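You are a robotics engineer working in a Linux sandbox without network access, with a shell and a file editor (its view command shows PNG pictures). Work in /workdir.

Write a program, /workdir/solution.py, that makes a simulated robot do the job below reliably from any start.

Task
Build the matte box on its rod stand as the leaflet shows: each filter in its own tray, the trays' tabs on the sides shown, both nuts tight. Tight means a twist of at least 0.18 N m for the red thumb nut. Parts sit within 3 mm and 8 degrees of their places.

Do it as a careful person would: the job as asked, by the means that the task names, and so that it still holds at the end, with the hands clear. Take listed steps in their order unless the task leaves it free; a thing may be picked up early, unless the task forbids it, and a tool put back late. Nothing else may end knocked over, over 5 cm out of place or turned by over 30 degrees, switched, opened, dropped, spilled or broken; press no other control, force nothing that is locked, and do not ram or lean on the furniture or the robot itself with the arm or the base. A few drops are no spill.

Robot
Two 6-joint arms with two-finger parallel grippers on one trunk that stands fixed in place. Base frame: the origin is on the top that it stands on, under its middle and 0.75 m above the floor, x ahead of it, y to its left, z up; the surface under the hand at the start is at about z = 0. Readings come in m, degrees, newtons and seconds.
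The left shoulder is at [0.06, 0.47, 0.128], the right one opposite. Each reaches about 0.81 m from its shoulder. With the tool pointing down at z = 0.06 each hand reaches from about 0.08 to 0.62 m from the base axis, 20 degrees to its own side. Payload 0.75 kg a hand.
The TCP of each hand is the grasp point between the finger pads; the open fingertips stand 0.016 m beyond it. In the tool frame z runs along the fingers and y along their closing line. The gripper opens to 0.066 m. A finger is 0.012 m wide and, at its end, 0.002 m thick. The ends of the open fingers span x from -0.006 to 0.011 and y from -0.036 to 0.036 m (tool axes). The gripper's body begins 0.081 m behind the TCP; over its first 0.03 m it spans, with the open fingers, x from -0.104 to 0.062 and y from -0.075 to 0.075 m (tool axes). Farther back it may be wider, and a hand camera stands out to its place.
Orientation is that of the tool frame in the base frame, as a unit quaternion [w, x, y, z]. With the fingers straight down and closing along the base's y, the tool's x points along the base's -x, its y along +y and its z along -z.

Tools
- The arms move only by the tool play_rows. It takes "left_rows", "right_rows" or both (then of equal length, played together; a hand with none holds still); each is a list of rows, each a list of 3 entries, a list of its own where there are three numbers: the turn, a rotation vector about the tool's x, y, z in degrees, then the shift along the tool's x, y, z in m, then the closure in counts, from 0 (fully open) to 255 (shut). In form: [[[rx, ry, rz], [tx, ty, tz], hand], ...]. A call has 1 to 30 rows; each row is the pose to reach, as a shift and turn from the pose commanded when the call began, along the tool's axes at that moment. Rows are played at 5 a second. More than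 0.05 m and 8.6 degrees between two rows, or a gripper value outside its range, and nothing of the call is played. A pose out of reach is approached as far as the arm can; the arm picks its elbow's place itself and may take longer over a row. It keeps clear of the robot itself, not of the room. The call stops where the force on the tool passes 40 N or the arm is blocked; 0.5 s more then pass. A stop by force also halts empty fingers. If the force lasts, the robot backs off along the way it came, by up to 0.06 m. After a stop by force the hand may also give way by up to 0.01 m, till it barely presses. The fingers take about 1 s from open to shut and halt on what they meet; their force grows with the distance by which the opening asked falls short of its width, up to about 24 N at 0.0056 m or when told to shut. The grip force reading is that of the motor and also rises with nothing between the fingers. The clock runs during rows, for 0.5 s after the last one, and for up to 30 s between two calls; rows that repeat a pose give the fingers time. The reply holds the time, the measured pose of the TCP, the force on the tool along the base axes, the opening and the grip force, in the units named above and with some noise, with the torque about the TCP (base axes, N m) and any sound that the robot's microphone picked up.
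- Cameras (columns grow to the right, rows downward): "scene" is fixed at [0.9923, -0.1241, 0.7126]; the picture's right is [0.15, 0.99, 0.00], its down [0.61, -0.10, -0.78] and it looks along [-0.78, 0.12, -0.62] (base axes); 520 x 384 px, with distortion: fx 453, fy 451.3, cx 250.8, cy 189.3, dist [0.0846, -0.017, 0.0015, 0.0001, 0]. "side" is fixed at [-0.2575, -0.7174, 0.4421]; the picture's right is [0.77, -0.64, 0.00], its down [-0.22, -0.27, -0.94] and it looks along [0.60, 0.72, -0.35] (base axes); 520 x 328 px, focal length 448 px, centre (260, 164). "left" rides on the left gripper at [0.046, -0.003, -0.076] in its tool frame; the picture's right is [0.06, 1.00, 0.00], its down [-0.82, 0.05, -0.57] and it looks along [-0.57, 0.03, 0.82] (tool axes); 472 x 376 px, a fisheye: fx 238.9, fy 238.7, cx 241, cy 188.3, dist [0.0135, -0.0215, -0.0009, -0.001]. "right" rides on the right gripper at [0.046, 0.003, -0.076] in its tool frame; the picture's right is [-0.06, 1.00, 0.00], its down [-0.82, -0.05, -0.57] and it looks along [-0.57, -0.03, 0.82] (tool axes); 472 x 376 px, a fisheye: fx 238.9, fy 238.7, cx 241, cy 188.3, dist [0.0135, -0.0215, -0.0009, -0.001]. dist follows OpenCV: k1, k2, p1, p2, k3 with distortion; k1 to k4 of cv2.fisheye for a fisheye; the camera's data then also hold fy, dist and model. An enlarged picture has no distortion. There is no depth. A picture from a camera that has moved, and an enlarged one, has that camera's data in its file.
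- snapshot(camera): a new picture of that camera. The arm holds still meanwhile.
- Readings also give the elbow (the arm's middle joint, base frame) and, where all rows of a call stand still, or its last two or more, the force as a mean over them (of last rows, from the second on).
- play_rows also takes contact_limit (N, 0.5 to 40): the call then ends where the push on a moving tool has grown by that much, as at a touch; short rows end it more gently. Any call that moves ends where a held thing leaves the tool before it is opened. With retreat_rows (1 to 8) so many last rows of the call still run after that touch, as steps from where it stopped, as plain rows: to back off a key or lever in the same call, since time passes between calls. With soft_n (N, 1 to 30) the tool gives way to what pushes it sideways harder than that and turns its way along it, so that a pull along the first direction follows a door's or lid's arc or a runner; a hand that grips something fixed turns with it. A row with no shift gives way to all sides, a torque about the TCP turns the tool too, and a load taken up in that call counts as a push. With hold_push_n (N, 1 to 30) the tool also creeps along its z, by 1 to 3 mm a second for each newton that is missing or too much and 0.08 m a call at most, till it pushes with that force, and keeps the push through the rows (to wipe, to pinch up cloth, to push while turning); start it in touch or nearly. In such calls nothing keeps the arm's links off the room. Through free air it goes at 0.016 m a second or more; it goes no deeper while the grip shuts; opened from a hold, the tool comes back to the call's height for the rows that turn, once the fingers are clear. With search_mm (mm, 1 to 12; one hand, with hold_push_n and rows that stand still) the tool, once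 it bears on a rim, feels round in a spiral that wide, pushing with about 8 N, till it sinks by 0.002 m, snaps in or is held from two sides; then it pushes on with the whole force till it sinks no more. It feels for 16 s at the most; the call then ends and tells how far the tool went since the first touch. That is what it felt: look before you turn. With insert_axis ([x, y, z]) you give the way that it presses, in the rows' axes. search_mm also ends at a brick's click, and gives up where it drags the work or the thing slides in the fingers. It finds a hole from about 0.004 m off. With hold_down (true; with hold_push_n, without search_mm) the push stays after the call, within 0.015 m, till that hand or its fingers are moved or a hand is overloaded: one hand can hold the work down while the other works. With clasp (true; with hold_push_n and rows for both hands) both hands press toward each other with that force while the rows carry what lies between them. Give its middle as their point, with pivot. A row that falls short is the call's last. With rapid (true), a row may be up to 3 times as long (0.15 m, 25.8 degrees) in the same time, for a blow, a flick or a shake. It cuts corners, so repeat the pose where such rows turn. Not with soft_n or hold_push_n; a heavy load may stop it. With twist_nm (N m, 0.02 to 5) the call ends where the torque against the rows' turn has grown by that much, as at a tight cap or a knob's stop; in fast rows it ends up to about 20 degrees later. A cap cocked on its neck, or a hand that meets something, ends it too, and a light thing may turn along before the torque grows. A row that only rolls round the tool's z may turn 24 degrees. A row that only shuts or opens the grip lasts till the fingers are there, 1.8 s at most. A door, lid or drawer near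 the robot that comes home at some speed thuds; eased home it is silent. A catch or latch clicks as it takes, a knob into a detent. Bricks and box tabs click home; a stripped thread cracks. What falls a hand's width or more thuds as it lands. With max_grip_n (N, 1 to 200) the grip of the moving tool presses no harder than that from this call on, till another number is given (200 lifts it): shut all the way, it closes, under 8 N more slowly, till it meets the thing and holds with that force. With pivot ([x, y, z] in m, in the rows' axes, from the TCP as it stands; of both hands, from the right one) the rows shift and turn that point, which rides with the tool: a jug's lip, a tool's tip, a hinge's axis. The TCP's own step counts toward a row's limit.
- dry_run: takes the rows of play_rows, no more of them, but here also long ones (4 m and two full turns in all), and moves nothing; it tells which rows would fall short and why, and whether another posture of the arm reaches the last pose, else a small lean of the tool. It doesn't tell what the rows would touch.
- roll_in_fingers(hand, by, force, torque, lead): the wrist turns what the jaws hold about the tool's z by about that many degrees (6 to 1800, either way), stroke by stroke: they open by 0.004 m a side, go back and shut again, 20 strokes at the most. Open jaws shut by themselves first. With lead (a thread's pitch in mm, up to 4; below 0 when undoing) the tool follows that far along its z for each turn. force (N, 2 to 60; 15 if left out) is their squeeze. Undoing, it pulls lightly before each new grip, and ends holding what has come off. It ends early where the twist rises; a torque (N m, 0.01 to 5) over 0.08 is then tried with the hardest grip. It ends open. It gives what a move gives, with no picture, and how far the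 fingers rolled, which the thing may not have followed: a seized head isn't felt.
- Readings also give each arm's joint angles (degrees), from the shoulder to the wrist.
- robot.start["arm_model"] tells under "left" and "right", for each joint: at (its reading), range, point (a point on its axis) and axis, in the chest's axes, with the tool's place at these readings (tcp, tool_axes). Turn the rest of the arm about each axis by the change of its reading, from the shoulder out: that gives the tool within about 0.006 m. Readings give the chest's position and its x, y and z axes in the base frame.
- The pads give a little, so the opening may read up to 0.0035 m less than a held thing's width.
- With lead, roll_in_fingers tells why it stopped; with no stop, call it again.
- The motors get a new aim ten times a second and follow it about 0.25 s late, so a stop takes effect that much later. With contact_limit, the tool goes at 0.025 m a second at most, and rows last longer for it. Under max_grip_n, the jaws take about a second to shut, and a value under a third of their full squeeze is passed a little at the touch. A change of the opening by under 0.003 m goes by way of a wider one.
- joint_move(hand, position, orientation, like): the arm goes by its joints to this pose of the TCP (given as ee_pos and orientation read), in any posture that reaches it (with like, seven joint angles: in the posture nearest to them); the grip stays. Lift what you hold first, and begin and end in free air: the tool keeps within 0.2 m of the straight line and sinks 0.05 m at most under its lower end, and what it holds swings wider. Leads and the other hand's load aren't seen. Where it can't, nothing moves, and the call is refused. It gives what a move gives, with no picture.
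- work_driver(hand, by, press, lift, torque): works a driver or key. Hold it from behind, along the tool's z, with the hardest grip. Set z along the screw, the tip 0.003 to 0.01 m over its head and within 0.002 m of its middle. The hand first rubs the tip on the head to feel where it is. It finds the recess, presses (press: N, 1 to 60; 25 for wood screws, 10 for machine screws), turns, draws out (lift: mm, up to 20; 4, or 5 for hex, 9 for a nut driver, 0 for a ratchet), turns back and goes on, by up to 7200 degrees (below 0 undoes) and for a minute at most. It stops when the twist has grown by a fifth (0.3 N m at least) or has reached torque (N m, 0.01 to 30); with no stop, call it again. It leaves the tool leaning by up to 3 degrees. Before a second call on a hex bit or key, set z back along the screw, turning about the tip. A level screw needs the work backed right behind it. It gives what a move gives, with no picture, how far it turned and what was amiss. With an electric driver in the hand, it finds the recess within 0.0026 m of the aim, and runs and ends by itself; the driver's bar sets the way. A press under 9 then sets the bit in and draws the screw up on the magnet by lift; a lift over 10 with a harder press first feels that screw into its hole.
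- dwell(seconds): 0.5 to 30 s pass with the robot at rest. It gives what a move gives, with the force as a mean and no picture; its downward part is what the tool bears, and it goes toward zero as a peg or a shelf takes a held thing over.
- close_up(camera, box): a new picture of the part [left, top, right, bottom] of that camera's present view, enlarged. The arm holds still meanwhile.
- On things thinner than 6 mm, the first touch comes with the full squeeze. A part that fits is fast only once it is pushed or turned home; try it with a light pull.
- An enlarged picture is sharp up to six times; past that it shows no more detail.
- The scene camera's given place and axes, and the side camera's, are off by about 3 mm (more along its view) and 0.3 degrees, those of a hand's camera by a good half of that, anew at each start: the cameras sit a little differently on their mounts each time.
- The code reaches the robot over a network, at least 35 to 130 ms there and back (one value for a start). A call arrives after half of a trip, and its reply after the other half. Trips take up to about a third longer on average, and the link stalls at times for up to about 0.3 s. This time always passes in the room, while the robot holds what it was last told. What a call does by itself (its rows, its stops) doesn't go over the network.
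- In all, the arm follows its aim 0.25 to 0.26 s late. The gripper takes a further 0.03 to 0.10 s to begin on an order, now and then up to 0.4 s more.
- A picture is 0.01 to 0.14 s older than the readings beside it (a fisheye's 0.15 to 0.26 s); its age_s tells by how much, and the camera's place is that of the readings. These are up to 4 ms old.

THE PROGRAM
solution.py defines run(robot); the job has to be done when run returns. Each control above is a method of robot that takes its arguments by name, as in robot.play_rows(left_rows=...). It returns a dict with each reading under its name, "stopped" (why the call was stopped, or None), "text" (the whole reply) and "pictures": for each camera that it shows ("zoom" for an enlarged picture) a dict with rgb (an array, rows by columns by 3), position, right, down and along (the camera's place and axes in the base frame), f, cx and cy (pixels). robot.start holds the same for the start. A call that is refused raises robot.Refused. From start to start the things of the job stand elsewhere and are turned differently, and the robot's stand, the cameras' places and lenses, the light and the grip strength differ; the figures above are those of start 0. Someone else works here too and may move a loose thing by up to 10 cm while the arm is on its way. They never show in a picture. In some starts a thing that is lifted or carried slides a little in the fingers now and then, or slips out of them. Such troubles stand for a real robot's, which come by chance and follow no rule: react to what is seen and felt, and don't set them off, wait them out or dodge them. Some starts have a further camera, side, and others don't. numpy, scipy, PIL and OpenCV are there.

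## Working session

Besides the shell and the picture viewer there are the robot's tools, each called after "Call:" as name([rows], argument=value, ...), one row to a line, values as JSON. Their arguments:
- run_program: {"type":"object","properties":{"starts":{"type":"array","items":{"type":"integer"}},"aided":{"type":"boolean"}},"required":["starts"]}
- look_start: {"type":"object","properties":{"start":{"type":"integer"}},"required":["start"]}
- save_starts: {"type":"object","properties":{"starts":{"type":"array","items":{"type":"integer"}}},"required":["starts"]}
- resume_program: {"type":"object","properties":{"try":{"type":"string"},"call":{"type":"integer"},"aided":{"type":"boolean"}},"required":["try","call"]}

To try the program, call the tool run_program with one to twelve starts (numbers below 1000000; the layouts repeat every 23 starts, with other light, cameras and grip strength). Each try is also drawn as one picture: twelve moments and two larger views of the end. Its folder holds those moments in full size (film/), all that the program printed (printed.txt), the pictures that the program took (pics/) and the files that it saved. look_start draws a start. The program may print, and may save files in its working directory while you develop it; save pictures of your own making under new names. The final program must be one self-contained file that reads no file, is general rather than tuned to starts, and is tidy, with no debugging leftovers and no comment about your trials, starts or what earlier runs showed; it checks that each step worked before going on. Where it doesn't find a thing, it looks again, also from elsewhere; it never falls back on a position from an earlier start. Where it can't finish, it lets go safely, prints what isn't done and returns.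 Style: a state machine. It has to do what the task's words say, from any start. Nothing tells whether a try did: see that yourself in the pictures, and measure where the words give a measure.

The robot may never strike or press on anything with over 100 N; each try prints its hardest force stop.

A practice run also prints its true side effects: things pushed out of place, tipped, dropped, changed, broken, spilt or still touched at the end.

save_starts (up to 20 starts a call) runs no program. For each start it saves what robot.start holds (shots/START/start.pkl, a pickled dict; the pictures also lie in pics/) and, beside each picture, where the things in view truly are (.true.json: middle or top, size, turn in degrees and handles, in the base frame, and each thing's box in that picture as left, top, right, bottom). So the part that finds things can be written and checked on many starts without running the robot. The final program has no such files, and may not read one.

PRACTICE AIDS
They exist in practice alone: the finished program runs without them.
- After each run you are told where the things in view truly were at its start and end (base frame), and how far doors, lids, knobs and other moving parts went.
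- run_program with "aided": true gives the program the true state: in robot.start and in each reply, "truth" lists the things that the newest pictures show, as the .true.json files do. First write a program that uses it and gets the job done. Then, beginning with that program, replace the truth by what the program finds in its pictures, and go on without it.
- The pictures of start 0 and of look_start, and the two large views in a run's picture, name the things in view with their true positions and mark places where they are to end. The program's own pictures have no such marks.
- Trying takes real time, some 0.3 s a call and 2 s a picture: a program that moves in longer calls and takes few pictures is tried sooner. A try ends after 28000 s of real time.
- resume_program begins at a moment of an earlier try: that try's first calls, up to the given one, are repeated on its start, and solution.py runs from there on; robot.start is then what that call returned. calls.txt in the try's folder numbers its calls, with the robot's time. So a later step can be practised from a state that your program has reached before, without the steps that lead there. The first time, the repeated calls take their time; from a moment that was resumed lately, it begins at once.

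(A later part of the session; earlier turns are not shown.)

```bash
cd /workdir; cat src/j_builder.py; cat dev/b.py; cat last.sh
```

```text
# ---------------------------------------------------------------- the state machine

class State(Enum):
    CALIBRATE = auto()
    SURVEY = auto()
    PLAN = auto()
    TAKE = auto()
    REST = auto()
    PASS = auto()
    FIT = auto()
    CHECK = auto()
    SCREW = auto()
    RECOVER = auto()
    FINISH = auto()
    END = auto()


class Builder(Hands):
    """Each state is a method of the same name that gives the next state."""

    PATIENCE = 8

    def __init__(self, robot):
        super().__init__(robot)
        self.todo, self.leg, self.inspected = seats_of(self), None, set()
        self.state, self.setbacks, self.trouble = State.CALIBRATE, 0, None

    def run(self):
        while self.state is not State.END:
            note("state", self)
            try:
                self.state = getattr(self, "on_" + self.state.name.lower())()
            except (Setback, self.robot.Refused) as trouble:
                note("SETBACK", self.state.name, trouble)
                self.setbacks, self.trouble = self.setbacks + 1, trouble
                self.state = State.RECOVER if self.setbacks <= self.PATIENCE else State.FINISH

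    @property
    def seat(self):
        return self.todo[0]

    def take_bearings(self, arm):
        """Looks at the stand and the racks from several sides; tells whether the arm's errors were found."""
        side, sure = np.sign(arm.kin.shoulder[1]), 0
        for azimuth, dip in ((60, 60), (25, 70), (85, 45), (45, 40), (110, 65)):
            wishes = [(-side * azimuth, dip + more, distance, 0) for more in (0, 10) for distance in (0.3, 0.34, 0.38)]
            if self.visit(arm, self.view_posture(arm, np.array([-0.125, 0.08, 0.04]), wishes)):
                sure += self.orient(arm).sure
            if sure == 2:
                return True
        return False

    def on_calibrate(self):
        for arm in self.arms:
            self.fit_mount(arm)
        for base in self.find_board():
            self.rebase(base)
            if all(self.take_bearings(arm) for arm in self.arms):
                return State.SURVEY
        raise Setback("the kit's board wasn't found")

    def on_survey(self):
        for thing in self.everything:
            if thing.link is None and thing.last_seen is not None:
                x, y = thing.last_seen[:2]
                self.inspected.discard(thing)
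                self.find([thing], (x - 0.17, x + 0.17, y - 0.17, y + 0.17))
        missing = [thing for thing in self.everything if thing.link is None]
        require(not missing or self.find(missing, BENCH), "not all parts were found")
        return State.PLAN

    def inspect(self, nut):
        if nut not in self.inspected:
            arm = self.look_at(nut, (50, 65, 80), (0.17, 0.22, 0.28))
            if arm is None or not self.posture_of_nut(arm, nut):
                nut.lose()
                raise Setback(f"the {nut.name} isn't where it was")
            self.inspected.add(nut)

    def on_plan(self):
        if not self.todo:
            return State.FINISH
        studs = [seat for seat in self.todo if seat.thing.shape is NUT]
        for seat in studs:
            self.inspect(seat.thing)
        self.leg = None
        if self.seat.thing is self.housing:
            self.leg = self.out_of_the_way(self.seat, studs)
        elif len(studs) == 2:
            self.pair_off(*studs)
        self.leg = self.leg or self.plan(self.seat)
        require(self.leg.grip is not None, f"no grip suits the {self.seat.thing.name}")
        note("leg", self.leg)
        return State.TAKE

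    def on_take(self):
        leg = self.leg
        thing, expected = leg.thing, leg.thing.T
        if not self.approach(leg.arm, thing, leg.grip):
            thing.lose()
            raise Setback(f"the {thing.name} isn't where it was")
        distance, angle = gap(expected @ leg.grip.T, thing.T @ leg.grip.T)
        if distance > 0.008 or angle > 6:
            return State.PLAN
        self.close_on(leg.arm, thing, leg.grip)
        self.lift(leg.arm, leg.rise)
        return State[leg.kind.upper()]

    def on_rest(self):
        self.set_down(self.leg.thing, self.leg.goal)
        return State.PLAN

    def on_pass(self):
        thing, then = self.leg.thing, self.leg.then
        self.hand_over(thing, self.leg.goal, then.arm, then.grip)
        self.leg = then
        return State.FIT

    def on_fit(self):
        self.seat.turn_to(self.leg.goal)
        self.fit_in(self.seat)
        return State.CHECK

    def on_check(self):
        seat, thing = self.seat, self.seat.thing
        released = thing.T
        thing.put(seat.above(seat.loose))
        if not self.measure([self.leg.arm], thing, GUIDED, guesses=[released]):
            thing.lose()
            raise Setback(f"the {thing.name} isn't in its place")
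        offset = seat.offset(seat.loose)
        note("check", thing, offset.ravel() / MM)
        if thing.shape is NUT:
            require(seat.engaged, f"the {thing.name} isn't on its stud")
            return State.SCREW
        require(np.abs(offset).max() < 2.2 * MM, f"the {thing.name} doesn't sit in its place")
        return self.tick_off()

    def on_screw(self):
        self.screw(self.seat)
        return self.tick_off()

    def tick_off(self):
        seat = self.todo.pop(0)
        seat.thing.put(seat.T)
        seat.thing.firm = True
        self.setbacks = 0
        return State.PLAN

    def on_recover(self):
        if not any(arm.fixes for arm in self.arms):
            return State.CALIBRATE
        for arm in self.arms:
            self.check_hold(arm)
        if self.leg is not None and self.leg.thing.holder:
            return State[self.leg.kind.upper()]
        return State.SURVEY

    def on_finish(self):
        for arm in self.arms:
            self.park(arm)
        if self.todo:
            print(f"Stopped: {self.trouble}. Not done: " + ", ".join(seat.thing.name for seat in self.todo) + ".")
        else:
            print("The matte box is built.")
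        return State.END


def run(robot):
    Builder(robot).run()
exec(open('/workdir/dev/run.py').read())
import io
G=globals()
def _names():
    d={}
    for k,v in G.items():
        if (isinstance(v,type) and v.__module__==Builder.__module__) or isinstance(v,Shape): d.setdefault(id(v),k)
    return d
class Pk(pickle.Pickler):
    def persistent_id(s,o):
        if isinstance(o,Spy): return 'spy'
        if isinstance(o,State): return 'State.'+o.name
        if isinstance(o,Grip): return None
        return s.names.get(id(o)) if isinstance(o,(type,Shape)) else None
class Un(pickle.Unpickler):
    def persistent_load(s,p): return s.spy if p=='spy' else eval(p,G)
def save_ck(w):
    with open('ck%04d.pkl'%w.robot.n,'wb') as f:
        p=Pk(f); p.names=_names(); p.dump(w)
def load_ck(path,spy):
    u=Un(open(path,'rb')); u.spy=spy; return u.load()
def ck(n,s,call,spy=None): return load_ck('/workdir/runs/%03d_start%d/ck%04d.pkl'%(n,s,call),spy)
NAMES={'housing':'filter housing','hood':'lens hood','flag':'top flag','blue tray':'blue filter tray','yellow tray':'yellow filter tray','grey filter':'grey square filter','orange filter':'orange square filter'}
def true_of(thing):
    t=W.robot.truth
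    if 'matte box kit board' not in t or thing.link is None: return ''
    b=np.array(t['matte box kit board']['centre'])*(1,1,0)+(0,0,.011)
    c=[t[n] for n in ([NAMES[thing.name]] if thing.name in NAMES else ['red thumb nut','red thumb nut2']) if n in t]
    if not c: return ''
    c=min(c,key=lambda c:np.linalg.norm(c['centre']-b-thing.middle))
    return 'TRUE-BELIEF %s yaw %s tilt %s'%(np.round((c['centre']-b-thing.middle)/MM,1),c['yaw'],c['tilt'])
def pz(T): return '(%.1f %.1f %.1f h%.0f l%.1f)'%(*(T[:3,3]/MM),heading(T),lean(T))
STOP=lambda w:False
class Halt(BaseException): pass
SAVE=True; T00=time.time()
def note(*a):
    k=a[0]; n='#%d'%W.robot.n
    if k=='state':
        w=a[1]; save_ck(w); log('==',w.state.name,w.todo[0].thing.name if w.todo else '',n,'t %.0f real %.0f cpu %.0f'%(w.reply.get('time',0),time.time()-T00,time.process_time()))
        if STOP(w): raise Halt
    elif k=='orient':
        p,f=a[1:]; p.quality=(round(float(f.merit()),2),f.support()[1])
        if W.state.name=='CALIBRATE' or (not p.sure and p.quality[1]>40): keep(p,'orient',SAVE); log('   orient',n,p.arm.name,'pic',len(SHOTS)-1,p.quality,'moved',pose_error(p.tool.expected,p.tool.T)/UNITS)
    elif k=='scan': keep(a[1],'scan',False); log('   scan',n,a[1].arm.name,'pic',len(SHOTS)-1,a[1].quality)
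    elif k=='candidate': pass
    elif k=='coarse': EXTRA['coarse']=a[1].merit(a[2],1.22)
    elif k=='found':
        t,m,T=a[1:]; log('   found',t.name,m,pz(T) if T is not None else None,true_of(Thing(t.name,t.shape,T)))
    elif k=='nut':
        t,p,link,found=a[1:]; link.T=t.T; keep(p,'nut zoom',SAVE); log('   nut',n,'pic',len(SHOTS)-1,pz(t.T),' '.join('%.2f/%d'%(m,lean(T)) for m,T in sorted(found,key=lambda i:-i[0])[:7]),'flip %.2f'%found[1][0],true_of(t))
    elif k=='leg':
        l=a[1]; log('   leg',l.thing.name,l.kind,l.arm.name,'lean',l.grip.leaning,'merit %.1f'%l.merit,'goal',pz(l.goal),'then lean %d'%l.then.grip.leaning if l.then else '')
    elif k=='check': log('   check',a[1].name,a[2],pz(a[1].T),true_of(a[1]))
    elif k=='measure':
        _,t,fit,pics,host=a; k0=len(SHOTS)
        for p in pics: keep(p,t.name+(' zoom' if p.model is None else ''),SAVE)
        sd=fit.spread(t.link) if t.link in fit.columns else np.zeros(6)
        log('   measure',t.name,n,'pics %d-%d'%(k0,len(SHOTS)-1),' '.join('%s%.2f/%d'%(p.arm.name[0],*p.quality) for p in pics if p.model),'merit %.2f>%.2f'%(EXTRA['coarse'],fit.merit(t.link,1.5)),'moved',np.round(tw(inv(t.link.expected)@t.link.T),1),'sd %.2f %.2f'%(sd[:3].max(),sd[3:].max()),
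            'host %s'%np.round(tw(inv(host.link.expected)@host.link.T),1) if host else '',true_of(t) if not t.holder else '')
    elif k=='shut': pass
    else: log('  ',k,n,*a[1:])
def build(resume=None,stop=None,patch=None):
    def run(robot):
        global W,STOP
        spy=Spy(robot)
        if resume:
            W=ck(*resume,spy); spy.n=resume[2]
        else: W=Builder(spy)
        if stop: STOP=stop
        try:
            if patch: patch(W)
            W.run()
        except Halt: pass
        except Exception: log(traceback.format_exc()); print(traceback.format_exc()[-500:])
        log('END real %.0f s, robot %.0f s, calls %d'%(time.time()-T00,W.reply.get('time',0),spy.n))
        pickle.dump(dict(shots=SHOTS,calls=spy.calls,start=spy.start,extra=EXTRA),open('recs.pkl','wb'))
    return run
#!/bin/bash
# prints the log of the newest run (optional start)
d=$(ls -d /workdir/runs/*_start${1:-*} | tail -1); echo $d; cat $d/log.txt
```

```bash
cd /workdir; cat dev/run.py; cat dev/v.py; cat dev/sim.py dev/sub.py; ls runs | tail -20
```

```text
exec(open('/workdir/dev/cal2.py').read())
import time,traceback
def log(*a):
    with open('log.txt','a') as f: print(*[np.round(x,2) if isinstance(x,(np.ndarray,float,np.floating)) else x for x in a],file=f)
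class Spy:
    """numbers and logs the calls"""
    def __init__(s,r): s.r=r; s.start=r.start; s.Refused=r.Refused; s.n=0; s.calls=[]; s.truth={}; s.take(r.start)
    def take(s,rep):
        seen={}
        for t in rep.get('truth') or []: seen[t['name']+('2' if t['name'] in seen else '')]=t
        s.truth.update(seen)
    def __getattr__(s,name):
        def f(**kw):
            rep=getattr(s.r,name)(**kw); s.n+=1; s.take(rep)
            if kw.get('camera') in('scene','side'): EXTRA.setdefault('fixed',[]).append((name,kw,rep['pictures']))
            s.calls.append((name,kw,{k:v for k,v in rep.items() if k not in('pictures',)}))
            if rep.get('stopped'): log('   #',s.n,name,'STOPPED',rep['stopped'])
            return rep
        return f
SHOTS=[]; EXTRA={}
def keep(p,tag,save=True):
    if p is None: return
    SHOTS.append(dict(tag=tag,arm=p.arm.name,data=p.data,tool=p.tool.T.copy(),mount=p.arm.mount.T.copy(),width=p.arm.width,q=p.arm.now.copy(),
        quality=getattr(p,'quality',None),base=p.arm.base.copy(),offsets=p.arm.offsets.copy(),
        things={t.name:(t.holder.name if t.holder else None,t.T.copy()) for t in W.things}))
    if save: Image.fromarray(overlay(p,1.5 if p.model else 1.5,label=tag)).save('ov%03d.png'%(len(SHOTS)-1))
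def tboard(w,name):
    t=w.robot.truth; b=t['matte box kit board']['centre']
    return shift(-b[0],-b[1],-0.011)@tpose(t[name])
def harness(body):
    def run(robot):
        global W
        spy=Spy(robot); W=globals().get("Builder",Hands)(spy); t0=time.time()
        try: body(W)
        except Exception: log(traceback.format_exc()); print(traceback.format_exc()[-600:])
        log('END real %.0f s, robot %.0f s, calls %d'%(time.time()-t0,W.reply.get('time',0),spy.n))
        pickle.dump(dict(shots=SHOTS,calls=spy.calls,start=spy.start,extra=EXTRA),open('recs.pkl','wb'))
    return run
def begin(w):
    for a in w.arms: w.fit_mount(a)
    w.rebase(w.find_board()[0])
def true_things(w):
    for t,n in((w.housing,'filter housing'),(w.hood,'lens hood'),(w.flag,'top flag'),(w.nuts[0],'red thumb nut'),(w.nuts[1],'red thumb nut2')):
        if n in w.robot.truth: t.put(tboard(w,n))
def go(w,arm,q,tag=''):
    if q is None: log(tag,'no posture'); return False
    t0=time.time(); ok=w.travel(arm,q)
    log(tag,arm.name,'travel',ok,'dq',(arm.now-q)/DEG,'err',pose_error(arm.T,arm.pose_at(q))/UNITS,'%.1fs'%(time.time()-t0)); return ok
def orient(w,arm,tag,fitted=()):
    before=arm.tool.T.copy(); sp=arm.spread; p=w.orient(arm); keep(p,tag)
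    log('  orient',len(SHOTS)-1,tag,p.sure,p.quality,'spread',np.array(sp),'moved',pose_error(before,arm.tool.T)/UNITS,'offs',arm.offsets/DEG,'base',tw(inv(arm.base)))
    return p
def ball(P,r): return np.array(P)+r*np.vstack([np.eye(3),-np.eye(3)])
def photo(w,arm,P,az,dip,d,radii,tag,fitted=(),margin=0.02):
    wishes=[(az+da,dip+dd,d+e,ro) for e in(0,.03,.06) for dd in(0,8,16) for da in(0,-12,12) for ro in (0,)]
    if not go(w,arm,w.view_posture(arm,np.array(P),wishes,margin=margin),'%s %d %d'%(tag,az,dip)): return
    orient(w,arm,tag,fitted)
    for r in radii:
        P2,r=(r if isinstance(r,tuple) else (P,r))
        keep(w.close_up(arm,ball(P2,r),fitted),tag+' zoom')
def recs(n,s): return pickle.load(open('/workdir/runs/%03d_start%d/recs.pkl'%(n,s),'rb'))
def raw(sh,ks,scale=1.0,gamma=0.65,cols=4,out='/workdir/view/a.png'):
    ims=[]
    for k in ks:
        im=(255*(np.asarray(sh[k]['data']['rgb'])/255.)**gamma).astype(np.uint8); im=cv2.resize(im,None,fx=scale,fy=scale,interpolation=cv2.INTER_AREA)
        cv2.putText(im,'%d %s'%(k,sh[k]['tag']),(3,12),cv2.FONT_HERSHEY_SIMPLEX,0.42,(255,255,0),1,cv2.LINE_AA); ims.append(im)
    sheet(ims,out,cols)
def fixed_bodies():
    B=[Body(BOARD,[]),Body(STAND,[Link(on_board(-110,-5))])]
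    for y,a,s,r in((150,-90,TRAY,TRAY_RACK),(208,90,TRAY,TRAY_RACK),(262,-90,FILTER,FILTER_RACK),(312,-90,FILTER,FILTER_RACK)):
        B+=[Body(s,[Link(on_board(-160,y,a))]),Body(r,[Link(on_board(-160,y,a))])]
    return B
def mkpics(sh,ks,extra,spread=(2.5,0.5),fixed=True):
    links={}; out=[]
    for k in ks:
        s=sh[k]; j=k
        while sh[j]['tag'].endswith('zoom'): j-=1
        if j not in links: links[j]=Link(sh[j]['tool'],spread)
        l=links[j]; d=Link(inv(sh[j]['tool'])@s['tool']) if j!=k and gap(sh[j]['tool'],s['tool'])[0]<0.0 else Link(np.eye(4))
        fing=[Body(FINGERS[u],[l,Link(shift(0,u*s['width']/2,0))],False) for u in SIDES]
        p=Picture(s['data'],[l,d,Link(s['mount'])],(fixed_bodies() if fixed else [])+extra+fing); p.k=k; out.append(p)
    return out

def show(w,arm,tag=''):
    r=w.reply; n=arm.name
    log('  ',tag,'#',w.robot.n,'T',tw(arm.T)[:3],'w %.1f'%(arm.width*1000),'g',arm.squeeze,'F',r.get(n+'_mean force',r[n+'_ft_force']),'M',r[n+'_wrist_torque'],'t',r.get('time'))
def text(w): 
    t=w.reply['text']; log('   TEXT',' | '.join(l for l in t.split('\n') if not l.startswith(('left_','right_','chest','time'))))
PINCH=np.array([4.2,0,13])*MM
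def grasp(point,closing,approach):
    z,y=unit(approach),unit(closing); R=np.c_[np.cross(y,z),y,z]
    return pose(R,np.array(point)*MM-R@PINCH)
def locate(w,arm,thing,spread,tag='loc'):
    p=orient(w,arm,tag); T0=thing.T.copy()
    z=w.close_up(arm,apply(thing.T,thing.shape.points),[thing]); p.bodies=w.bodies([thing]); thing.link.trust(spread)
    Fit([p],(4,2.5,1.5),5); f=Fit([p,z],(10,6,3,1.5,1),7); w.learn(f); keep(z,tag+' zoom')
    log('  locate',thing.name,f.support(thing.shape),'moved',pose_error(T0,thing.T)/UNITS,'sd',f.spread(thing.link))
    thing.link.trust(None)
def note(*a):
    if a[0]=='measure':
        _,first,fit,pics=a; k0=len(SHOTS)
        for p in pics: keep(p,first.name+(' zoom' if p.model is None else ''))
        log('  measure',first.name,'#%d'%W.robot.n,'pics %d-%d'%(k0,len(SHOTS)-1),[p.quality for p in pics if p.model],'share %.2f'%fit.share,'moved',tw(inv(first.link.expected)@first.link.T),'sd',fit.spread(first.link) if first.link in fit.columns else None)
    else: log('  ',a[0],'#%d'%W.robot.n,*a[1:])
def verdict(w,thing,name):
    t=w.robot.truth.get(name); 
    if t: log('TRUTH',name,tw(tboard(w,name))[[0,1,2,5]],'tilt',t['tilt'],'believed',tw(thing.T))
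import glob,json,pickle,os,sys
for f in sorted(glob.glob('/workdir/src/*.py')): exec(compile(open(f).read(),f,'exec'))
from PIL import Image
np.set_printoptions(precision=3,suppress=True,linewidth=180)
def load(f):
    d=json.load(open(f[:-4]+'.json')); d['rgb']=np.array(Image.open(f).convert('RGB')); return d
def rundir(n): return glob.glob('/workdir/runs/%03d_*'%n)[0]
def pic(n,k): return load(glob.glob(rundir(n)+'/pics/%03d_*.png'%k)[0])
def overlay(p,scale=2,gamma=0.7,spacing=4,label=''):
    im=(255*(p.rgb/255.)**gamma).astype(np.uint8); im=cv2.resize(im,None,fx=scale,fy=scale,interpolation=cv2.INTER_CUBIC)
    for m in marks_of([p],spacing):
        m.scan(4); off,sure=m.match(1.2)
        for (u,v),o,s,ol in zip(m.origin,off,sure,m.outline):
            col=(0,255,0) if abs(o)<1.2 and s>0.25 else (255,0,0) if ol else (255,0,255)
            cv2.circle(im,(int(((u+.5)*scale-.5)*16),int(((v+.5)*scale-.5)*16)),8 if scale<1.5 else 14,col,-1,cv2.LINE_AA,4)
    if label: cv2.putText(im,label,(3,12),cv2.FONT_HERSHEY_SIMPLEX,0.42,(255,255,0),1,cv2.LINE_AA)
    return im
def sheet(ims,out='/workdir/view/a.png',cols=3):
    W=max(i.shape[1] for i in ims);H=max(i.shape[0] for i in ims); cols=min(cols,len(ims))
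    o=np.zeros((H*((len(ims)+cols-1)//cols),W*cols,3),np.uint8)
    for k,i in enumerate(ims): o[(k//cols)*H:(k//cols)*H+i.shape[0],(k%cols)*W:(k%cols)*W+i.shape[1]]=i
    Image.fromarray(o).save(out)
def truth(start):
    seen={}
    for f in glob.glob(f'/workdir/shots/{start%23}/pics/*.true.json'):
        for t in json.load(open(f))['things']: seen[(t['name'],tuple(t['centre']))]=t
    out={}
    for (n,c),t in sorted(seen.items()): out[n if n not in out else n+'2']=t
    return out
def tpose(t): return shift(*t['centre'])@turn('z',t['yaw'])@shift(0,0,-t['size'][2]/2)
exec(open('/workdir/dev/run.py').read())
class FakeRobot:
    def __init__(s,n): s.start=pickle.load(open(f'/workdir/shots/{n}/start.pkl','rb'))
def fake(n,cls=None):
    w=(cls or World)(FakeRobot(n)); t=truth(n); b=t['matte box kit board']['centre']; B=shift(b[0],b[1],0.011)
    w.rebase(inv(B)); w.B=B
    for th,nm in((w.housing,'filter housing'),(w.hood,'lens hood'),(w.flag,'top flag'),(w.nuts[0],'red thumb nut'),(w.nuts[1],'red thumb nut2')):
        if nm in t: th.put(inv(B)@tpose(t[nm]))
    return w
def sub(f,a,b,n=1):
    f='/workdir/src/'+f if '/' not in f else f
    s=open(f).read(); assert a in s,(f,a); open(f,'w').write(s.replace(a,b) if n==0 else s.replace(a,b,n))
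017_start0
017_start12
018_start0
019_start0
020_start0
021_start23
021_start24
021_start25
021_start26
022_start0
023_start0
024_start0
025_start0
025_start17
025_start18
025_start5
026_start0
026_start12
026_start4
026_start7
```

```bash
cd /workdir; ./last.sh 12 | grep -v -E "stroke|nut height|scan|orient" | cut -c1-200 | tail -90
```

```text
== FIT orange filter #823 t 1800 real 2584 cpu 336
   measure orange filter #829 pics 229-232 r0.52/151 l0.64/263 merit 0.62>0.64 moved [-4.6  3.5 -1.1  1.5  2.9 -1.1] sd 0.46 0.25 host [ 0.2 -0.3  0.2 -0.  -0.2  0.3] 
   hover #830 [-2.87  3.21 -3.65 -2.77  3.21 -3.11]
   hover #831 [-0.14 -0.13  1.25  0.31 -0.13  0.76]
   measure orange filter #836 pics 233-237 r0.57/189 l0.66/259 merit 0.76>0.65 moved [ 0.8  1.2 -8.   0.2 -0.8  1.5] sd 0.46 0.21 host [-0.5 -0.1 -0.2  0.   0.5 -0.1] 
   hover #837 [ 0.09  0.51 -1.25  0.04  0.51 -0.7 ]
   hover #838 [ 0.28 -0.39  0.14  0.12 -0.39  0.11]
   pressed #839 [-0.21  0.1  -5.2  -0.35  0.1  -4.96]
   measure orange filter #843 pics 238-241 r0.62/177 l0.66/261 merit 0.75>0.72 moved [ 1.   1.8  0.1  1.4 -0.6 -0.6] sd 0.43 0.31 host [ 0.3  0.9 -0.1  0.  -0.1  0.1] 
   lowered #844 78.98 [ 4.04 -0.31 14.32  2.29 -0.37 11.42] [-3.2, 0.4, 10.8]
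   hover #846 [ 0.01 -0.64  0.7  -0.16 -0.64  0.76]
   hover #847 [ 0.44 -0.02 -0.55  0.46 -0.02 -0.72]
   measure orange filter #851 pics 242-245 r0.61/170 l0.65/259 merit 0.71>0.71 moved [ 1.1 -1.3 -3.6 -0.4 -0.7  0.1] sd 0.59 0.22 host [-0.4  0.4  0.1  0.1 -0.2 -0.1] 
   hover #852 [-0.62  0.24 -0.46 -0.9   0.24 -0.63]
   hover #853 [ 0.54 -0.17  1.06  0.7  -0.17  1.25]
   hover #854 [ 0.63  0.91 -1.1   0.81  0.91 -0.87]
   pressed #855 [-0.69 -0.88 -4.99 -0.55 -0.88 -5.36]
   measure orange filter #859 pics 246-249 r0.56/153 l0.66/259 merit 0.69>0.72 moved [ 4.1  1.6  4.   0.7 -2.2 -0.4] sd 0.61 0.26 host [-0.  -0.1  0.2 -0.   0.  -0.1] 
   hover #861 [-1.02 -0.88  0.92 -1.26 -0.88  0.69]
   hover #862 [ 0.54  0.42 -0.73  0.51  0.42 -0.55]
   measure orange filter #867 pics 250-254 r0.58/145 l0.66/259 merit 0.64>0.52 moved [-3.1  0.9  6.9  0.9  2.1  0.4] sd 0.43 0.25 host [-0.1 -0.2 -0.  -0.1  0.   0.1] 
   hover #868 [ 0.17 -0.37 -0.39 -0.3  -0.37 -0.52]
   pressed #869 [-0.33  0.33 -7.59 -0.21  0.33 -7.29]
   measure orange filter #873 pics 255-258 r0.51/161 l0.66/255 merit 0.71>0.67 moved [-3.5 -4.9 -8.4 -3.8  1.6  0.2] sd 0.69 0.44 host [-0.4  0.2 -0.  -0.   0.3 -0.1] 
   lowered #874 66.22 [-2.88 -4.54  6.96 -1.79 -4.56  4.92] [-1.4, -0.9, 6.3]
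   hover #876 [-0.4  -0.69 -0.07 -0.3  -0.68 -0.3 ]
   hover #877 [ 1.83  1.06 -0.35  1.47  1.06  0.11]
   measure orange filter #882 pics 259-263 r0.59/168 l0.65/259 merit 0.84>0.88 moved [-5.7 -2.3  0.3 -0.7  3.4 -0. ] sd 0.37 0.15 host [ 0.2 -0.2  0.  -0.  -0.1 -0. ] 
   hover #883 [-1.03 -0.71  0.37 -0.88 -0.71 -0.15]
   hover #884 [-0.02  0.1  -0.12 -0.21  0.11 -0.06]
   pressed #885 [-0.63  0.28 -5.7  -0.51  0.29 -5.59]
   measure orange filter #889 pics 264-267 r0.55/140 l0.67/262 merit 0.82>0.85 moved [-0.   0.4 -0.2  0.2  0.   0.1] sd 0.41 0.22 host [ 0.8 -0.1  0.1 -0.1 -0.4  0.1] 
   lowered #890 77.79 [-0.13  0.46  0.51 -0.35  0.47  0.9 ] [-0.3, 0.6, 1.2]
   lowered #891 60.6 [-0.27  0.08 -0.09 -0.08  0.09 -0.06] [0.2, 0.8, 2.2]
   lowered #892 43.4 [-0.41 -0.45  0.69 -0.29 -0.44  0.37] [0.1, 1.8, 1.7]
   lowered #893 26.2 [-0.17 -0.14  0.43 -0.38 -0.13  0.3 ] [-0.9, 1.2, 2.0]
   lowered #894 9.0 [ 2.56 -1.09  8.74  2.72 -1.09  7.47] [-0.2, -2.4, 10.3]
   SETBACK #895 FIT the orange filter didn't enter its guides
== RECOVER orange filter #895 t 1928 real 2812 cpu 388
== FIT orange filter #895 t 1928 real 2812 cpu 388
   measure orange filter #902 pics 268-272 r0.69/155 l0.63/271 merit 0.83>0.86 moved [ 0.3  0.1  0.6 -0.1 -0.1  0.3] sd 0.40 0.14 host [ 0.6 -0.1  0.3 -0.1 -0.1 -0.2] 
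   hover #903 [-1.86  0.85 -2.33 -1.15  0.86 -1.77]
   hover #904 [-0.59  0.52 -2.39 -0.79  0.53 -2.46]
   measure orange filter #909 pics 273-277 r0.64/157 l0.64/262 merit 0.84>0.87 moved [-0.3 -0.1 -0.5  0.3  0.1 -0.3] sd 0.36 0.14 host [-0.   0.2 -0.1  0.2  0.2  0.1] 
   hover #910 [0.54 1.23 0.33 0.55 1.24 0.59]
   hover #911 [0.03 0.71 0.62 0.04 0.71 0.59]
   hover #912 [ 0.89  0.37 -0.06  0.45  0.38  0.07]
   pressed #913 [-0.15  0.28 -5.43  0.16  0.29 -5.44]
   measure orange filter #916 pics 278-280 r0.59/137 l0.63/264 merit 0.78>0.82 moved [-1.5 -0.6 -1.2 -0.2  0.9 -0. ] sd 0.59 0.24 host [-0.3 -0.2 -0.   0.   0.2  0. ] 
   lowered #917 77.1 [-0.65  0.13  0.48 -0.61  0.14  0.13] [-0.4, 0.5, 1.3]
   lowered #918 60.07 [-0.9  -0.45  0.48 -0.64 -0.44 -0.22] [-1.6, 0.6, 2.0]
   lowered #919 43.05 [-0.21 -0.34 -0.43 -0.29 -0.33 -0.53] [-0.1, 1.2, 2.5]
   lowered #920 26.02 [ 0.   -1.   -0.44 -0.08 -1.   -0.84] [-0.3, 0.0, 1.5]
   lowered #921 9.0 [ 2.43 -1.1   7.13  2.36 -1.1   6.09] [-0.3, -1.1, 8.0]
   hover #923 [-0.2  -0.07  0.16 -0.23 -0.06  0.14]
   measure orange filter #928 pics 281-285 r0.62/152 l0.65/260 merit 0.79>0.78 moved [ 0.9  0.3  0.   0.  -0.5  0.1] sd 0.43 0.15 host [ 0.2  0.2 -0.  -0.  -0.1  0.4] 
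   hover #929 [-0.39 -0.22  0.35 -0.43 -0.21 -0.01]
   hover #930 [-0.02  0.39 -0.19 -0.09  0.4   0.02]
   pressed #931 [-0.22  0.31 -5.94  0.17  0.32 -5.75]
   measure orange filter #934 pics 286-288 r0.63/136 l0.65/258 merit 0.78>0.69 moved [-2.5  0.5  0.2  0.3  1.6 -0.6] sd 0.78 0.46 host [ 0.2  0.   0.  -0.1  0.1 -0.1] 
   lowered #935 77.8 [-2.03 -0.54 -0.62 -1.39 -0.54 -0.63] [-0.7, -0.8, 0.8]
   lowered #936 60.6 [-1.54 -0.8  -0.46 -0.77 -0.79 -0.71] [0.4, 0.2, 1.3]
   lowered #937 43.4 [-0.57 -0.07 -0.32 -0.17 -0.06 -0.19] [0.1, 0.1, 2.0]
   lowered #938 26.2 [-0.83 -0.11 -0.29 -0.2  -0.11 -0.13] [0.6, -0.3, 1.9]
   lowered #939 9.0 [ 1.78 -1.94  8.24  1.92 -1.95  6.57] [-1.6, -2.4, 8.8]
   hover #941 [-0.27  0.1   0.1  -0.61  0.11  0.17]
   hover #942 [-0.14  0.24 -0.64  0.55  0.25 -0.42]
   measure orange filter #947 pics 289-293 r0.58/146 l0.66/260 merit 0.83>0.89 moved [ 3.2  0.4  1.4  0.3 -2.1  0.6] sd 0.36 0.15 host [-0.3 -0.   0.   0.1 -0.3  0.1] 
   hover #948 [-0.18 -0.25  0.59 -0.3  -0.24  0.49]
   pressed #949 [ 0.77 -0.02 -5.65  0.39 -0.01 -5.45]
   measure orange filter #952 pics 294-296 r0.60/140 l0.64/256 merit 0.80>0.84 moved [-0.4 -0.8 -0.9 -0.4  0.2 -0.1] sd 0.58 0.23 host [-0.1  0.1 -0.1 -0.   0.4 -0.1] 
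   lowered #953 77.96 [-0.01  0.09 -0.31 -0.32  0.1  -0.35] [-0.2, 0.7, 2.2]
   lowered #954 60.72 [ 0.97 -1.03  0.32  0.31 -1.03  0.19] [0.1, -1.0, 0.8]
   lowered #955 43.48 [ 0.17  0.02 -0.83 -0.28  0.02 -0.19] [0.1, 0.5, 2.1]
   lowered #956 26.24 [ 0.81  0.28 -0.29  0.62  0.28  0.05] [0.3, 0.7, 2.3]
   lowered #957 9.0 [ 2.51 -1.    7.99  2.27 -1.    7.19] [-1.5, -3.9, 10.0]
   hover #959 [ 1.91 -0.   -0.43  1.53  0.01 -0.41]
   hover #960 [-1.16 -0.13  0.33 -0.93 -0.12  0.4 ]
   measure orange filter #965 pics 297-301 r0.59/147 l0.65/260 merit 0.80>0.87 moved [ 0.1  0.9  0.5  0.3 -0.1  0. ] sd 0.37 0.14 host [ 0.2  0.  -0.   0.1 -0.2 -0.2] 
   hover #966 [-0.07 -0.03  0.78 -0.38 -0.02  0.86]
   pressed #967 [-0.3   0.26 -4.77 -0.17  0.27 -4.55]
   measure orange filter #971 pics 302-305 r0.61/137 l0.65/257 merit 0.80>0.74 moved [-2.4  0.2 -2.3  0.4  1.5 -0.5] sd 0.43 0.23 host [ 0.3 -0.  -0.2  0.  -0.1  0.2] 
   lowered #972 77.31 [-1.38 -1.19  0.59 -1.14 -1.18  0.21] [-0.5, -0.2, 3.2]
   lowered #973 60.23 [-1.18 -0.8   0.13 -1.33 -0.79 -0.35] [0.5, 1.9, 1.9]
   lowered #974 43.16 [-0.69 -0.1   0.33 -1.06 -0.09  0.36] [-0.4, 0.9, 2.9]
   lowered #975 26.08 [-0.33  0.13  0.47 -0.4   0.14  0.66] [-0.3, 0.6, 3.1]
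   lowered #976 9.0 [ 1.03 -1.38  6.46  1.1  -1.37  5.49] [-1.5, -0.8, 7.6]
   SETBACK #977 FIT the orange filter didn't enter its guides
== FINISH orange filter #977 t 2048 real 3043 cpu 412
END real 3059 s, robot 2063 s, calls 980
```

```bash
cd /workdir; ./last.sh 12 | grep -v -E "stroke|nut height|scan|orient" | cut -c1-210 | awk '/== PLAN blue/{p=1} p{print} /#823/{exit}' | head -130
```

```text
== PLAN blue tray #518 t 1175 real 1564 cpu 157
   leg blue tray fit right lean -24 merit 14.5 goal (-110.0 -6.0 46.0 h-90 l0.0) 
== TAKE blue tray #518 t 1175 real 1564 cpu 157
   measure blue tray #523 pics 97-98 r0.64/599 merit 0.73>0.74 moved [ 0.  -0.3 -1.9  0.6 -0.2 -0.3] sd 0.51 0.26  TRUE-BELIEF [ 1.  -0.1  1.8] yaw -90.0 tilt 0
   reach #527 [ 1.49  0.2  -2.76 -0.32  0.18  0.06] [-0.78 -0.65 -0.49 -0.03 -0.04  0.01]
   gripped #528 26.2 33.2 [-1.01 -0.33 -0.56  0.07  0.04  0.03]
== FIT blue tray #529 t 1201 real 1593 cpu 160
   measure blue tray #537 pics 99-103 r0.65/306 l0.67/253 merit 0.79>0.81 moved [-1.1 -0.9  1.1 -0.3  0.4  0.2] sd 0.40 0.10 host [-0.1  0.7  0.1  0.1  0.3  1.3] 
   hover #538 [-1.93 -0.93 -0.46 -1.39 -0.93 -0.26]
   hover #539 [ 1.85 -0.96  1.38  1.49 -0.96  0.97]
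   measure blue tray #544 pics 104-108 r0.67/315 l0.74/233 merit 0.81>0.82 moved [ 0.   0.4  0.4  0.2 -0.   0. ] sd 0.33 0.09 host [ 0.   0.4  0.1  0.1 -0.1  0.3] 
   hover #545 [-1.68  0.43  0.2  -1.49  0.43  0.26]
   hover #546 [ 0.28 -0.15 -1.44  0.35 -0.15 -1.01]
   hover #547 [ 1.04 -0.51  0.69  0.88 -0.51  0.09]
   pressed #548 [-0.42 -0.53 -4.84 -0.95 -0.54 -4.67]
   measure blue tray #550 pics 109-110 r0.68/322 l0.74/225 merit 0.79>0.85 moved [ 0.   0.2 -0.5  0.1 -0.  -0.1] sd 0.53 0.22 host [ 0.2 -0.2  0.1 -0.   0.   0.1] 
   lowered #551 75.69 [ 0.15 -0.29  0.13  0.15 -0.29 -0.13] [5.3, 7.7, 3.5]
   lowered #552 56.27 [-0.32  0.07  0.93 -0.22  0.07  1.19] [3.9, 6.1, 1.7]
   lowered #553 36.85 [-0.97 -0.25 -1.56 -0.61 -0.25 -1.63] [-2.9, -1.4, -2.0]
   lowered #554 17.42 [-1.1   0.25  0.7  -0.96  0.25  1.03] [-0.5, 2.3, 2.6]
   lowered #555 -2.0 [-1.7   0.67  2.47 -1.62  0.67  2.95] [2.1, 2.2, 6.0]
== CHECK blue tray #558 t 1252 real 1683 cpu 171
   measure blue tray #560 pics 111-112 r0.66/318 merit 0.75>0.79 moved [-0.4 -0.6  0.3 -0.2 -0.2  0.3] sd 0.83 0.39  TRUE-BELIEF [ 0.3  0.5 -0.4] yaw -88.0 tilt 0
   check blue tray [-0.07 -0.57  0.44 -0.64 -0.57  0.07] (-109.2 -5.8 46.4 h-88 l0.1) TRUE-BELIEF [ 0.3  0.5 -0.4] yaw -88.0 tilt 0
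== PLAN grey filter #560 t 1252 real 1688 cpu 173
   leg grey filter pass left lean -45 merit 14.1 goal (-120.0 0.0 170.0 h0 l0.0) then lean -12
== TAKE grey filter #560 t 1252 real 1688 cpu 174
   measure grey filter #563 pics 113-114 l0.84/415 merit 0.90>0.92 moved [ 0.   0.5  1.8 -0.2 -0.   0. ] sd 2.05 1.00  TRUE-BELIEF [-0.6  0.  -1.8] yaw -90.0 tilt 0
   reach #567 [-7.2  -1.08  1.35 -0.39 -0.16 -0.41] [ 0.47 -1.66  0.25  0.21  0.14  0.18]
   gripped #568 2.9 33.2 [ 0.51 -1.6  -0.06  0.16  0.11  0.15]
== PASS grey filter #569 t 1274 real 1715 cpu 176
   measure grey filter #576 pics 115-118 r0.67/353 l0.66/264 merit 0.77>0.80 moved [ 0.   3.9 -4.6  2.   0.1 -0.2] sd 0.60 0.42  
   reach #580 [ 1.69  2.16  3.4   0.31 -0.15  0.46] [ 1.86 -1.46 -1.6  -0.35  0.28 -0.24]
   gripped #581 2.9 32.4 [ 0.25 -0.56 -1.59 -0.29  0.36 -0.04]
== FIT grey filter #583 t 1302 real 1755 cpu 182
   measure grey filter #593 pics 119-123 r0.65/315 l0.66/295 merit 0.76>0.70 moved [ 0.5  4.2 -8.   3.4 -0.5 -0.2] sd 0.33 0.12 host [ 0.4 -0.7 -0.3  0.  -0.6  0.1] 
   hover #594 [ 0.89 -3.95 -1.16  0.75 -3.95 -1.37]
   hover #595 [-0.01  0.09 -1.26  0.21  0.09 -1.43]
   measure grey filter #600 pics 124-128 r0.65/326 l0.67/279 merit 0.76>0.86 moved [ 1.6  1.3  0.6  0.9 -0.8  0.4] sd 0.31 0.11 host [-0.   0.5 -0.   0.1  0.4  0. ] 
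   hover #601 [ 1.85 -0.01  0.9   1.8  -0.01  1.31]
   hover #602 [-0.08 -0.2   0.04 -0.12 -0.2  -0.  ]
   pressed #603 [-0.73 -0.48 -5.49 -0.64 -0.48 -5.49]
   measure grey filter #608 pics 129-133 r0.67/327 l0.63/288 merit 0.75>0.83 moved [-1.1  0.   0.8  0.1  0.7 -0.1] sd 0.29 0.13 host [-0.1 -0.4 -0.  -0.  -0.3  0. ] 
   lowered #609 78.22 [-0.42  1.3   0.5   0.1   1.3   0.63] [1.1, 1.2, 2.5]
   lowered #610 60.92 [-1.05 -0.09  0.57 -1.14 -0.09  0.69] [2.9, 7.8, 1.8]
   lowered #611 43.61 [-1.2   0.95 -0.12 -1.12  0.95  0.22] [2.8, 8.5, 1.9]
   lowered #612 26.31 [-1.07  0.07 -0.04 -1.1   0.07  0.11] [2.1, 8.3, 2.4]
   lowered #613 9.0 [-0.92  1.12  0.53 -1.32  1.12  0.81] [0.1, 0.8, 2.4]
== CHECK grey filter #616 t 1372 real 1868 cpu 204
   measure grey filter #618 pics 134-135 r0.67/373 merit 0.87>0.91 moved [-0.   0.6  1.1  0.   0.1  0.3] sd 1.97 1.22  TRUE-BELIEF [ 0.9  1.3 -0.3] yaw -88.0 tilt 0
   check grey filter [ 0.27  0.61  1.11 -0.29  0.61  1.14] (-108.6 -6.5 52.3 h-88 l0.4) TRUE-BELIEF [ 0.9  1.3 -0.3] yaw -88.0 tilt 0
== PLAN yellow tray #618 t 1372 real 1873 cpu 206
   leg yellow tray fit left lean -36 merit 11.0 goal (-108.2 -20.1 46.1 h92 l0.3) 
== TAKE yellow tray #618 t 1372 real 1873 cpu 206
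   measure yellow tray #621 pics 136-137 l0.81/409 merit 0.81>0.87 moved [-0.1 -0.7 -0.1 -0.4  0.   0. ] sd 0.47 0.27  TRUE-BELIEF [-0.3  0.   0.1] yaw 90.0 tilt 0
   reach #625 [-7.3  -0.94  1.89 -0.48 -0.35 -0.47] [ 1.18  1.08 -1.27  0.35 -0.06  0.53]
   gripped #626 26.2 32.6 [ 0.98  0.88 -1.49  0.36  0.06  0.74]
== FIT yellow tray #627 t 1393 real 1890 cpu 209
   measure yellow tray #637 pics 138-142 l0.70/328 r0.60/348 merit 0.77>0.75 moved [ 0.3  0.7  0.1  0.1 -0.2 -0.5] sd 0.42 0.09 host [ 0.  -1.1 -0.   0.1 -0.1 -0.2] 
   hover #638 [ 1.22 -7.01 -3.19  1.12 -7.01 -2.64]
   hover #639 [-0.23 -0.78  0.32 -0.25 -0.78  0.52]
   measure yellow tray #644 pics 143-147 l0.71/318 r0.62/345 merit 0.78>0.75 moved [-0.1  0.1 -0.2  0.2 -0.  -0.1] sd 0.40 0.09 host [ 0.1  0.2  0.   0.1 -0.  -0.1] 
   hover #645 [-0.79  0.14  1.54 -0.82  0.14  1.39]
   hover #646 [ 1.46  0.64 -0.18  1.54  0.64 -0.26]
   hover #647 [-1.64 -0.91 -1.21 -1.67 -0.91 -1.37]
   pressed #648 [ 0.69  1.08 -3.88  0.54  1.08 -3.45]
   measure yellow tray #652 pics 148-151 l0.71/316 r0.58/349 merit 0.79>0.79 moved [ 0.  -0.  -0.7  0.   0.1  0.2] sd 0.41 0.13 host [-0.5  0.2 -0.2  0.1  0.2  0.1] 
   lowered #653 76.73 [0.93 1.51 1.37 1.23 1.51 1.31] [3.3, -11.0, 2.8]
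   lowered #654 57.05 [ 0.48  1.54 -1.27  0.74  1.54 -0.8 ] [0.7, -4.0, 2.7]
   lowered #655 37.37 [ 1.18  1.17 -1.18  1.08  1.17 -0.73] [1.2, -3.2, 2.2]
   lowered #656 17.68 [0.19 1.25 1.92 0.45 1.25 2.05] [-0.8, 0.9, -0.2]
   lowered #657 -2.0 [-0.43  2.09  4.24 -0.18  2.09  4.77] [0.3, -2.5, 2.7]
== CHECK yellow tray #660 t 1459 real 1983 cpu 223
   measure yellow tray #662 pics 152-153 l0.68/431 merit 0.85>0.86 moved [-1.6 -0.9 -0.8 -0.3  0.5 -0.1] sd 0.73 0.35  TRUE-BELIEF [1.2 1.3 1.1] yaw 92.0 tilt 0
   check yellow tray [-1.78 -0.88 -0.48 -1.49 -0.89 -1.09] (-108.2 -21.3 45.1 h91 l0.9) TRUE-BELIEF [1.2 1.3 1.1] yaw 92.0 tilt 0
== PLAN orange filter #662 t 1459 real 1989 cpu 225
   leg orange filter pass left lean -45 merit 14.1 goal (-120.0 0.0 170.0 h180 l0.0) then lean -12
== TAKE orange filter #662 t 1459 real 1989 cpu 225
   measure orange filter #667 pics 154-155 l0.82/421 merit 0.87>0.89 moved [-0.  -1.5  0.8 -0.7  0.2 -0.1] sd 1.66 0.68  TRUE-BELIEF [ 0.9  0.1 -0.8] yaw -90.0 tilt 0
   reach #671 [-9.25  0.18  5.15 -0.29 -0.23 -0.13] [-2.34  0.09  0.03 -0.01 -0.16 -0.28]
   gripped #672 2.9 33.1 [-2.34  0.09  0.03 -0.01 -0.16 -0.28]
== PASS orange filter #673 t 1488 real 2024 cpu 229
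   measure orange filter #681 pics 156-159 r0.62/384 l0.71/272 merit 0.85>0.89 moved [-0.1 -0.2 -1.7  0.6 -0.3  0.3] sd 0.54 0.13  
   reach #685 [ 4.05  2.02  3.73  0.55 -0.47 -0.05] [-1.34  0.49 -0.41 -0.    0.41  0.22]
   gripped #686 2.9 33.3 [-1.9   0.68 -0.58  0.    0.62  0.25]
== FIT orange filter #688 t 1524 real 2073 cpu 234
   measure orange filter #698 pics 160-164 r0.68/339 l0.65/263 merit 0.85>0.90 moved [ 0.1  0.2  0.8  0.1 -0.  -0.3] sd 0.35 0.17 host [-0.5  0.2 -0.2  0.1  0.1 -0.3] 
   hover #699 [-4.69 -4.11 17.14 -3.11 -4.15 14.83]
   hover #700 [-2.93 -1.51 -0.76 -2.46 -1.51 -0.78]
   measure orange filter #705 pics 166-170 r0.54/314 l0.41/255 merit 0.78>0.86 moved [-1.  28.   6.7 19.9  0.6 -0. ] sd 0.39 0.22 host [-0.7 -1.2 -0.1 -0.  -0.1 -1.7] 
   hover #706 [-0.67 -6.33 12.72 -0.05 -6.37 10.27]
   hover #707 [-0.63  3.57  0.08 -1.03  3.57  0.61]
   hover #708 [-0.44 -3.28  5.87 -0.13 -3.28  5.13]
   pressed #709 [-0.81  5.09 -8.53 -1.07  5.08 -7.4 ]
   measure orange filter #714 pics 172-176 r0.43/278 l0.36/260 merit 0.66>0.67 moved [ 0.8 23.3 -5.4 14.3 -0.1 -0.7] sd 0.85 0.52 host [ 0.8 -0.6 -0.1 -0.  -0.1  0.6] 
   hover #716 [1.85 2.55 1.73 1.25 2.54 1.13]
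   hover #717 [-0.88 -0.28 -0.8  -0.78 -0.28 -1.1 ]
   measure orange filter #720 pics 177-179 r0.60/206 l0.62/258 merit 0.59>0.62 moved [ 2.2  2.7 -5.4  0.2 -1.4  0.8] sd 0.90 0.33 host [ 0.6  1.1 -0.1 -0.  -0.1  0.4] 
   hover #721 [ 1.15  3.99 -5.05  0.18  3.98 -4.1 ]
   hover #722 [-0.9   3.04 -5.31 -0.73  3.03 -4.36]
   hover #723 [-0.14  4.82 -4.44 -0.62  4.81 -3.21]
   pressed #724 [-0.81 -3.54 -2.88 -0.58 -3.55 -3.98]
   pressed #725 [-0.95 -2.06 -3.2  -0.22 -2.06 -3.28]
   measure orange filter #730 pics 180-184 r0.55/211 l0.64/257 merit 0.60>0.52 moved [ 4.1 11.4  1.1  0.5 -2.4  0.1] sd 0.42 0.14 host [ 0.1  0.4  0.3 -0.3 -0.2  0.5] 
   hover #732 [-1.13  0.59 -2.   -0.78  0.58 -1.66]
   hover #733 [ 0.67 -0.75  0.12  0.22 -0.75 -0.22]
   measure orange filter #736 pics 185-187 r0.65/186 l0.62/260 merit 0.56>0.67 moved [ 2.7  2.  -5.1  1.7 -1.7 -0.9] sd 0.74 0.32 host [ 0.4 -0.8 -0.1  0.1  0.2  0.6] 
   hover #737 [-1.26  0.79 -0.39 -0.89  0.78  0.02]
   hover #738 [1.54 0.28 0.73 1.43 0.28 0.83]
   hover #739 [ 0.05  0.31  0.12 -0.09  0.31  0.14]
   pressed #740 [-0.99 -1.16 -5.55 -0.89 -1.16 -6.11]
   measure orange filter #742 pics 188-189 r0.67/187 l0.63/260 merit 0.62>0.65 moved [-2.5  1.3 -1.1  0.9  1.3  0.4] sd 1.02 0.62 host [-0.1 -0.2 -0.   0.   0.1  0.2] 
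   lowered #743 76.68 [-1.74 -0.23  0.27 -1.69 -0.23  0.42] [-0.3, 6.7, 1.4]
   lowered #744 59.76 [-3.24 -0.72  0.49 -2.9  -0.73  0.46] [-0.8, -1.5, 3.2]
   lowered #745 42.84 [ -2.36 -11.36  11.72  -1.38 -11.41   8.74] [3.6, 0.8, 10.2]
   hover #747 [-0.55 -0.4  -0.58 -0.28 -0.4  -0.78]
   hover #748 [-1.08 -0.01 -0.49 -1.08 -0.01 -0.43]
   measure orange filter #752 pics 190-193 r0.68/175 l0.63/259 merit 0.54>0.61 moved [ 2.3  2.9 -4.1  0.6 -1.4 -0.5] sd 0.90 0.30 host [-0.7  0.2  0.   0.1  0.1 -0.4] 
   hover #753 [ 0.69  0.01 -0.64  0.29  0.01 -0.73]
   hover #754 [ 0.96 -0.    1.14  1.26 -0.    1.08]
   hover #755 [-1.56 -0.17 -0.29 -1.33 -0.17 -0.1 ]
   pressed #756 [ 1.99  0.07 -4.58  1.28  0.07 -4.75]
   measure orange filter #760 pics 194-197 r0.68/178 l0.63/259 merit 0.58>0.54 moved [ 4.5  4.3  6.3  0.1 -2.4  0.4] sd 0.58 0.18 host [-0.3 -0.8 -0.2  0.1  0.1 -0. ] 
   SETBACK #761 FIT the orange filter didn't enter its guides
== RECOVER orange filter #761 t 1681 real 2380 cpu 291
== FIT orange filter #761 t 1681 real 2380 cpu 291
   measure orange filter #768 pics 198-201 r0.65/154 l0.68/211 merit 0.53>0.52 moved [-5.7  1.3  9.6  2.4  4.3 -1.2] sd 0.73 0.25 host [-0.1  0.9 -0.  -0.1  0.   0.2] 
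   hover #769 [-3.44  5.46 -3.73 -3.59  5.46 -3.1 ]
   hover #770 [ 0.25 -0.93  1.05  0.52 -0.93  0.56]
   measure orange filter #774 pics 202-205 r0.63/202 l0.68/207 merit 0.64>0.54 moved [ 1.3 13.5  8.7 11.5 -0.7  0. ] sd 0.54 0.14 host [-0.3  0.  -0.1 -0.   0.2 -0.1] 
```

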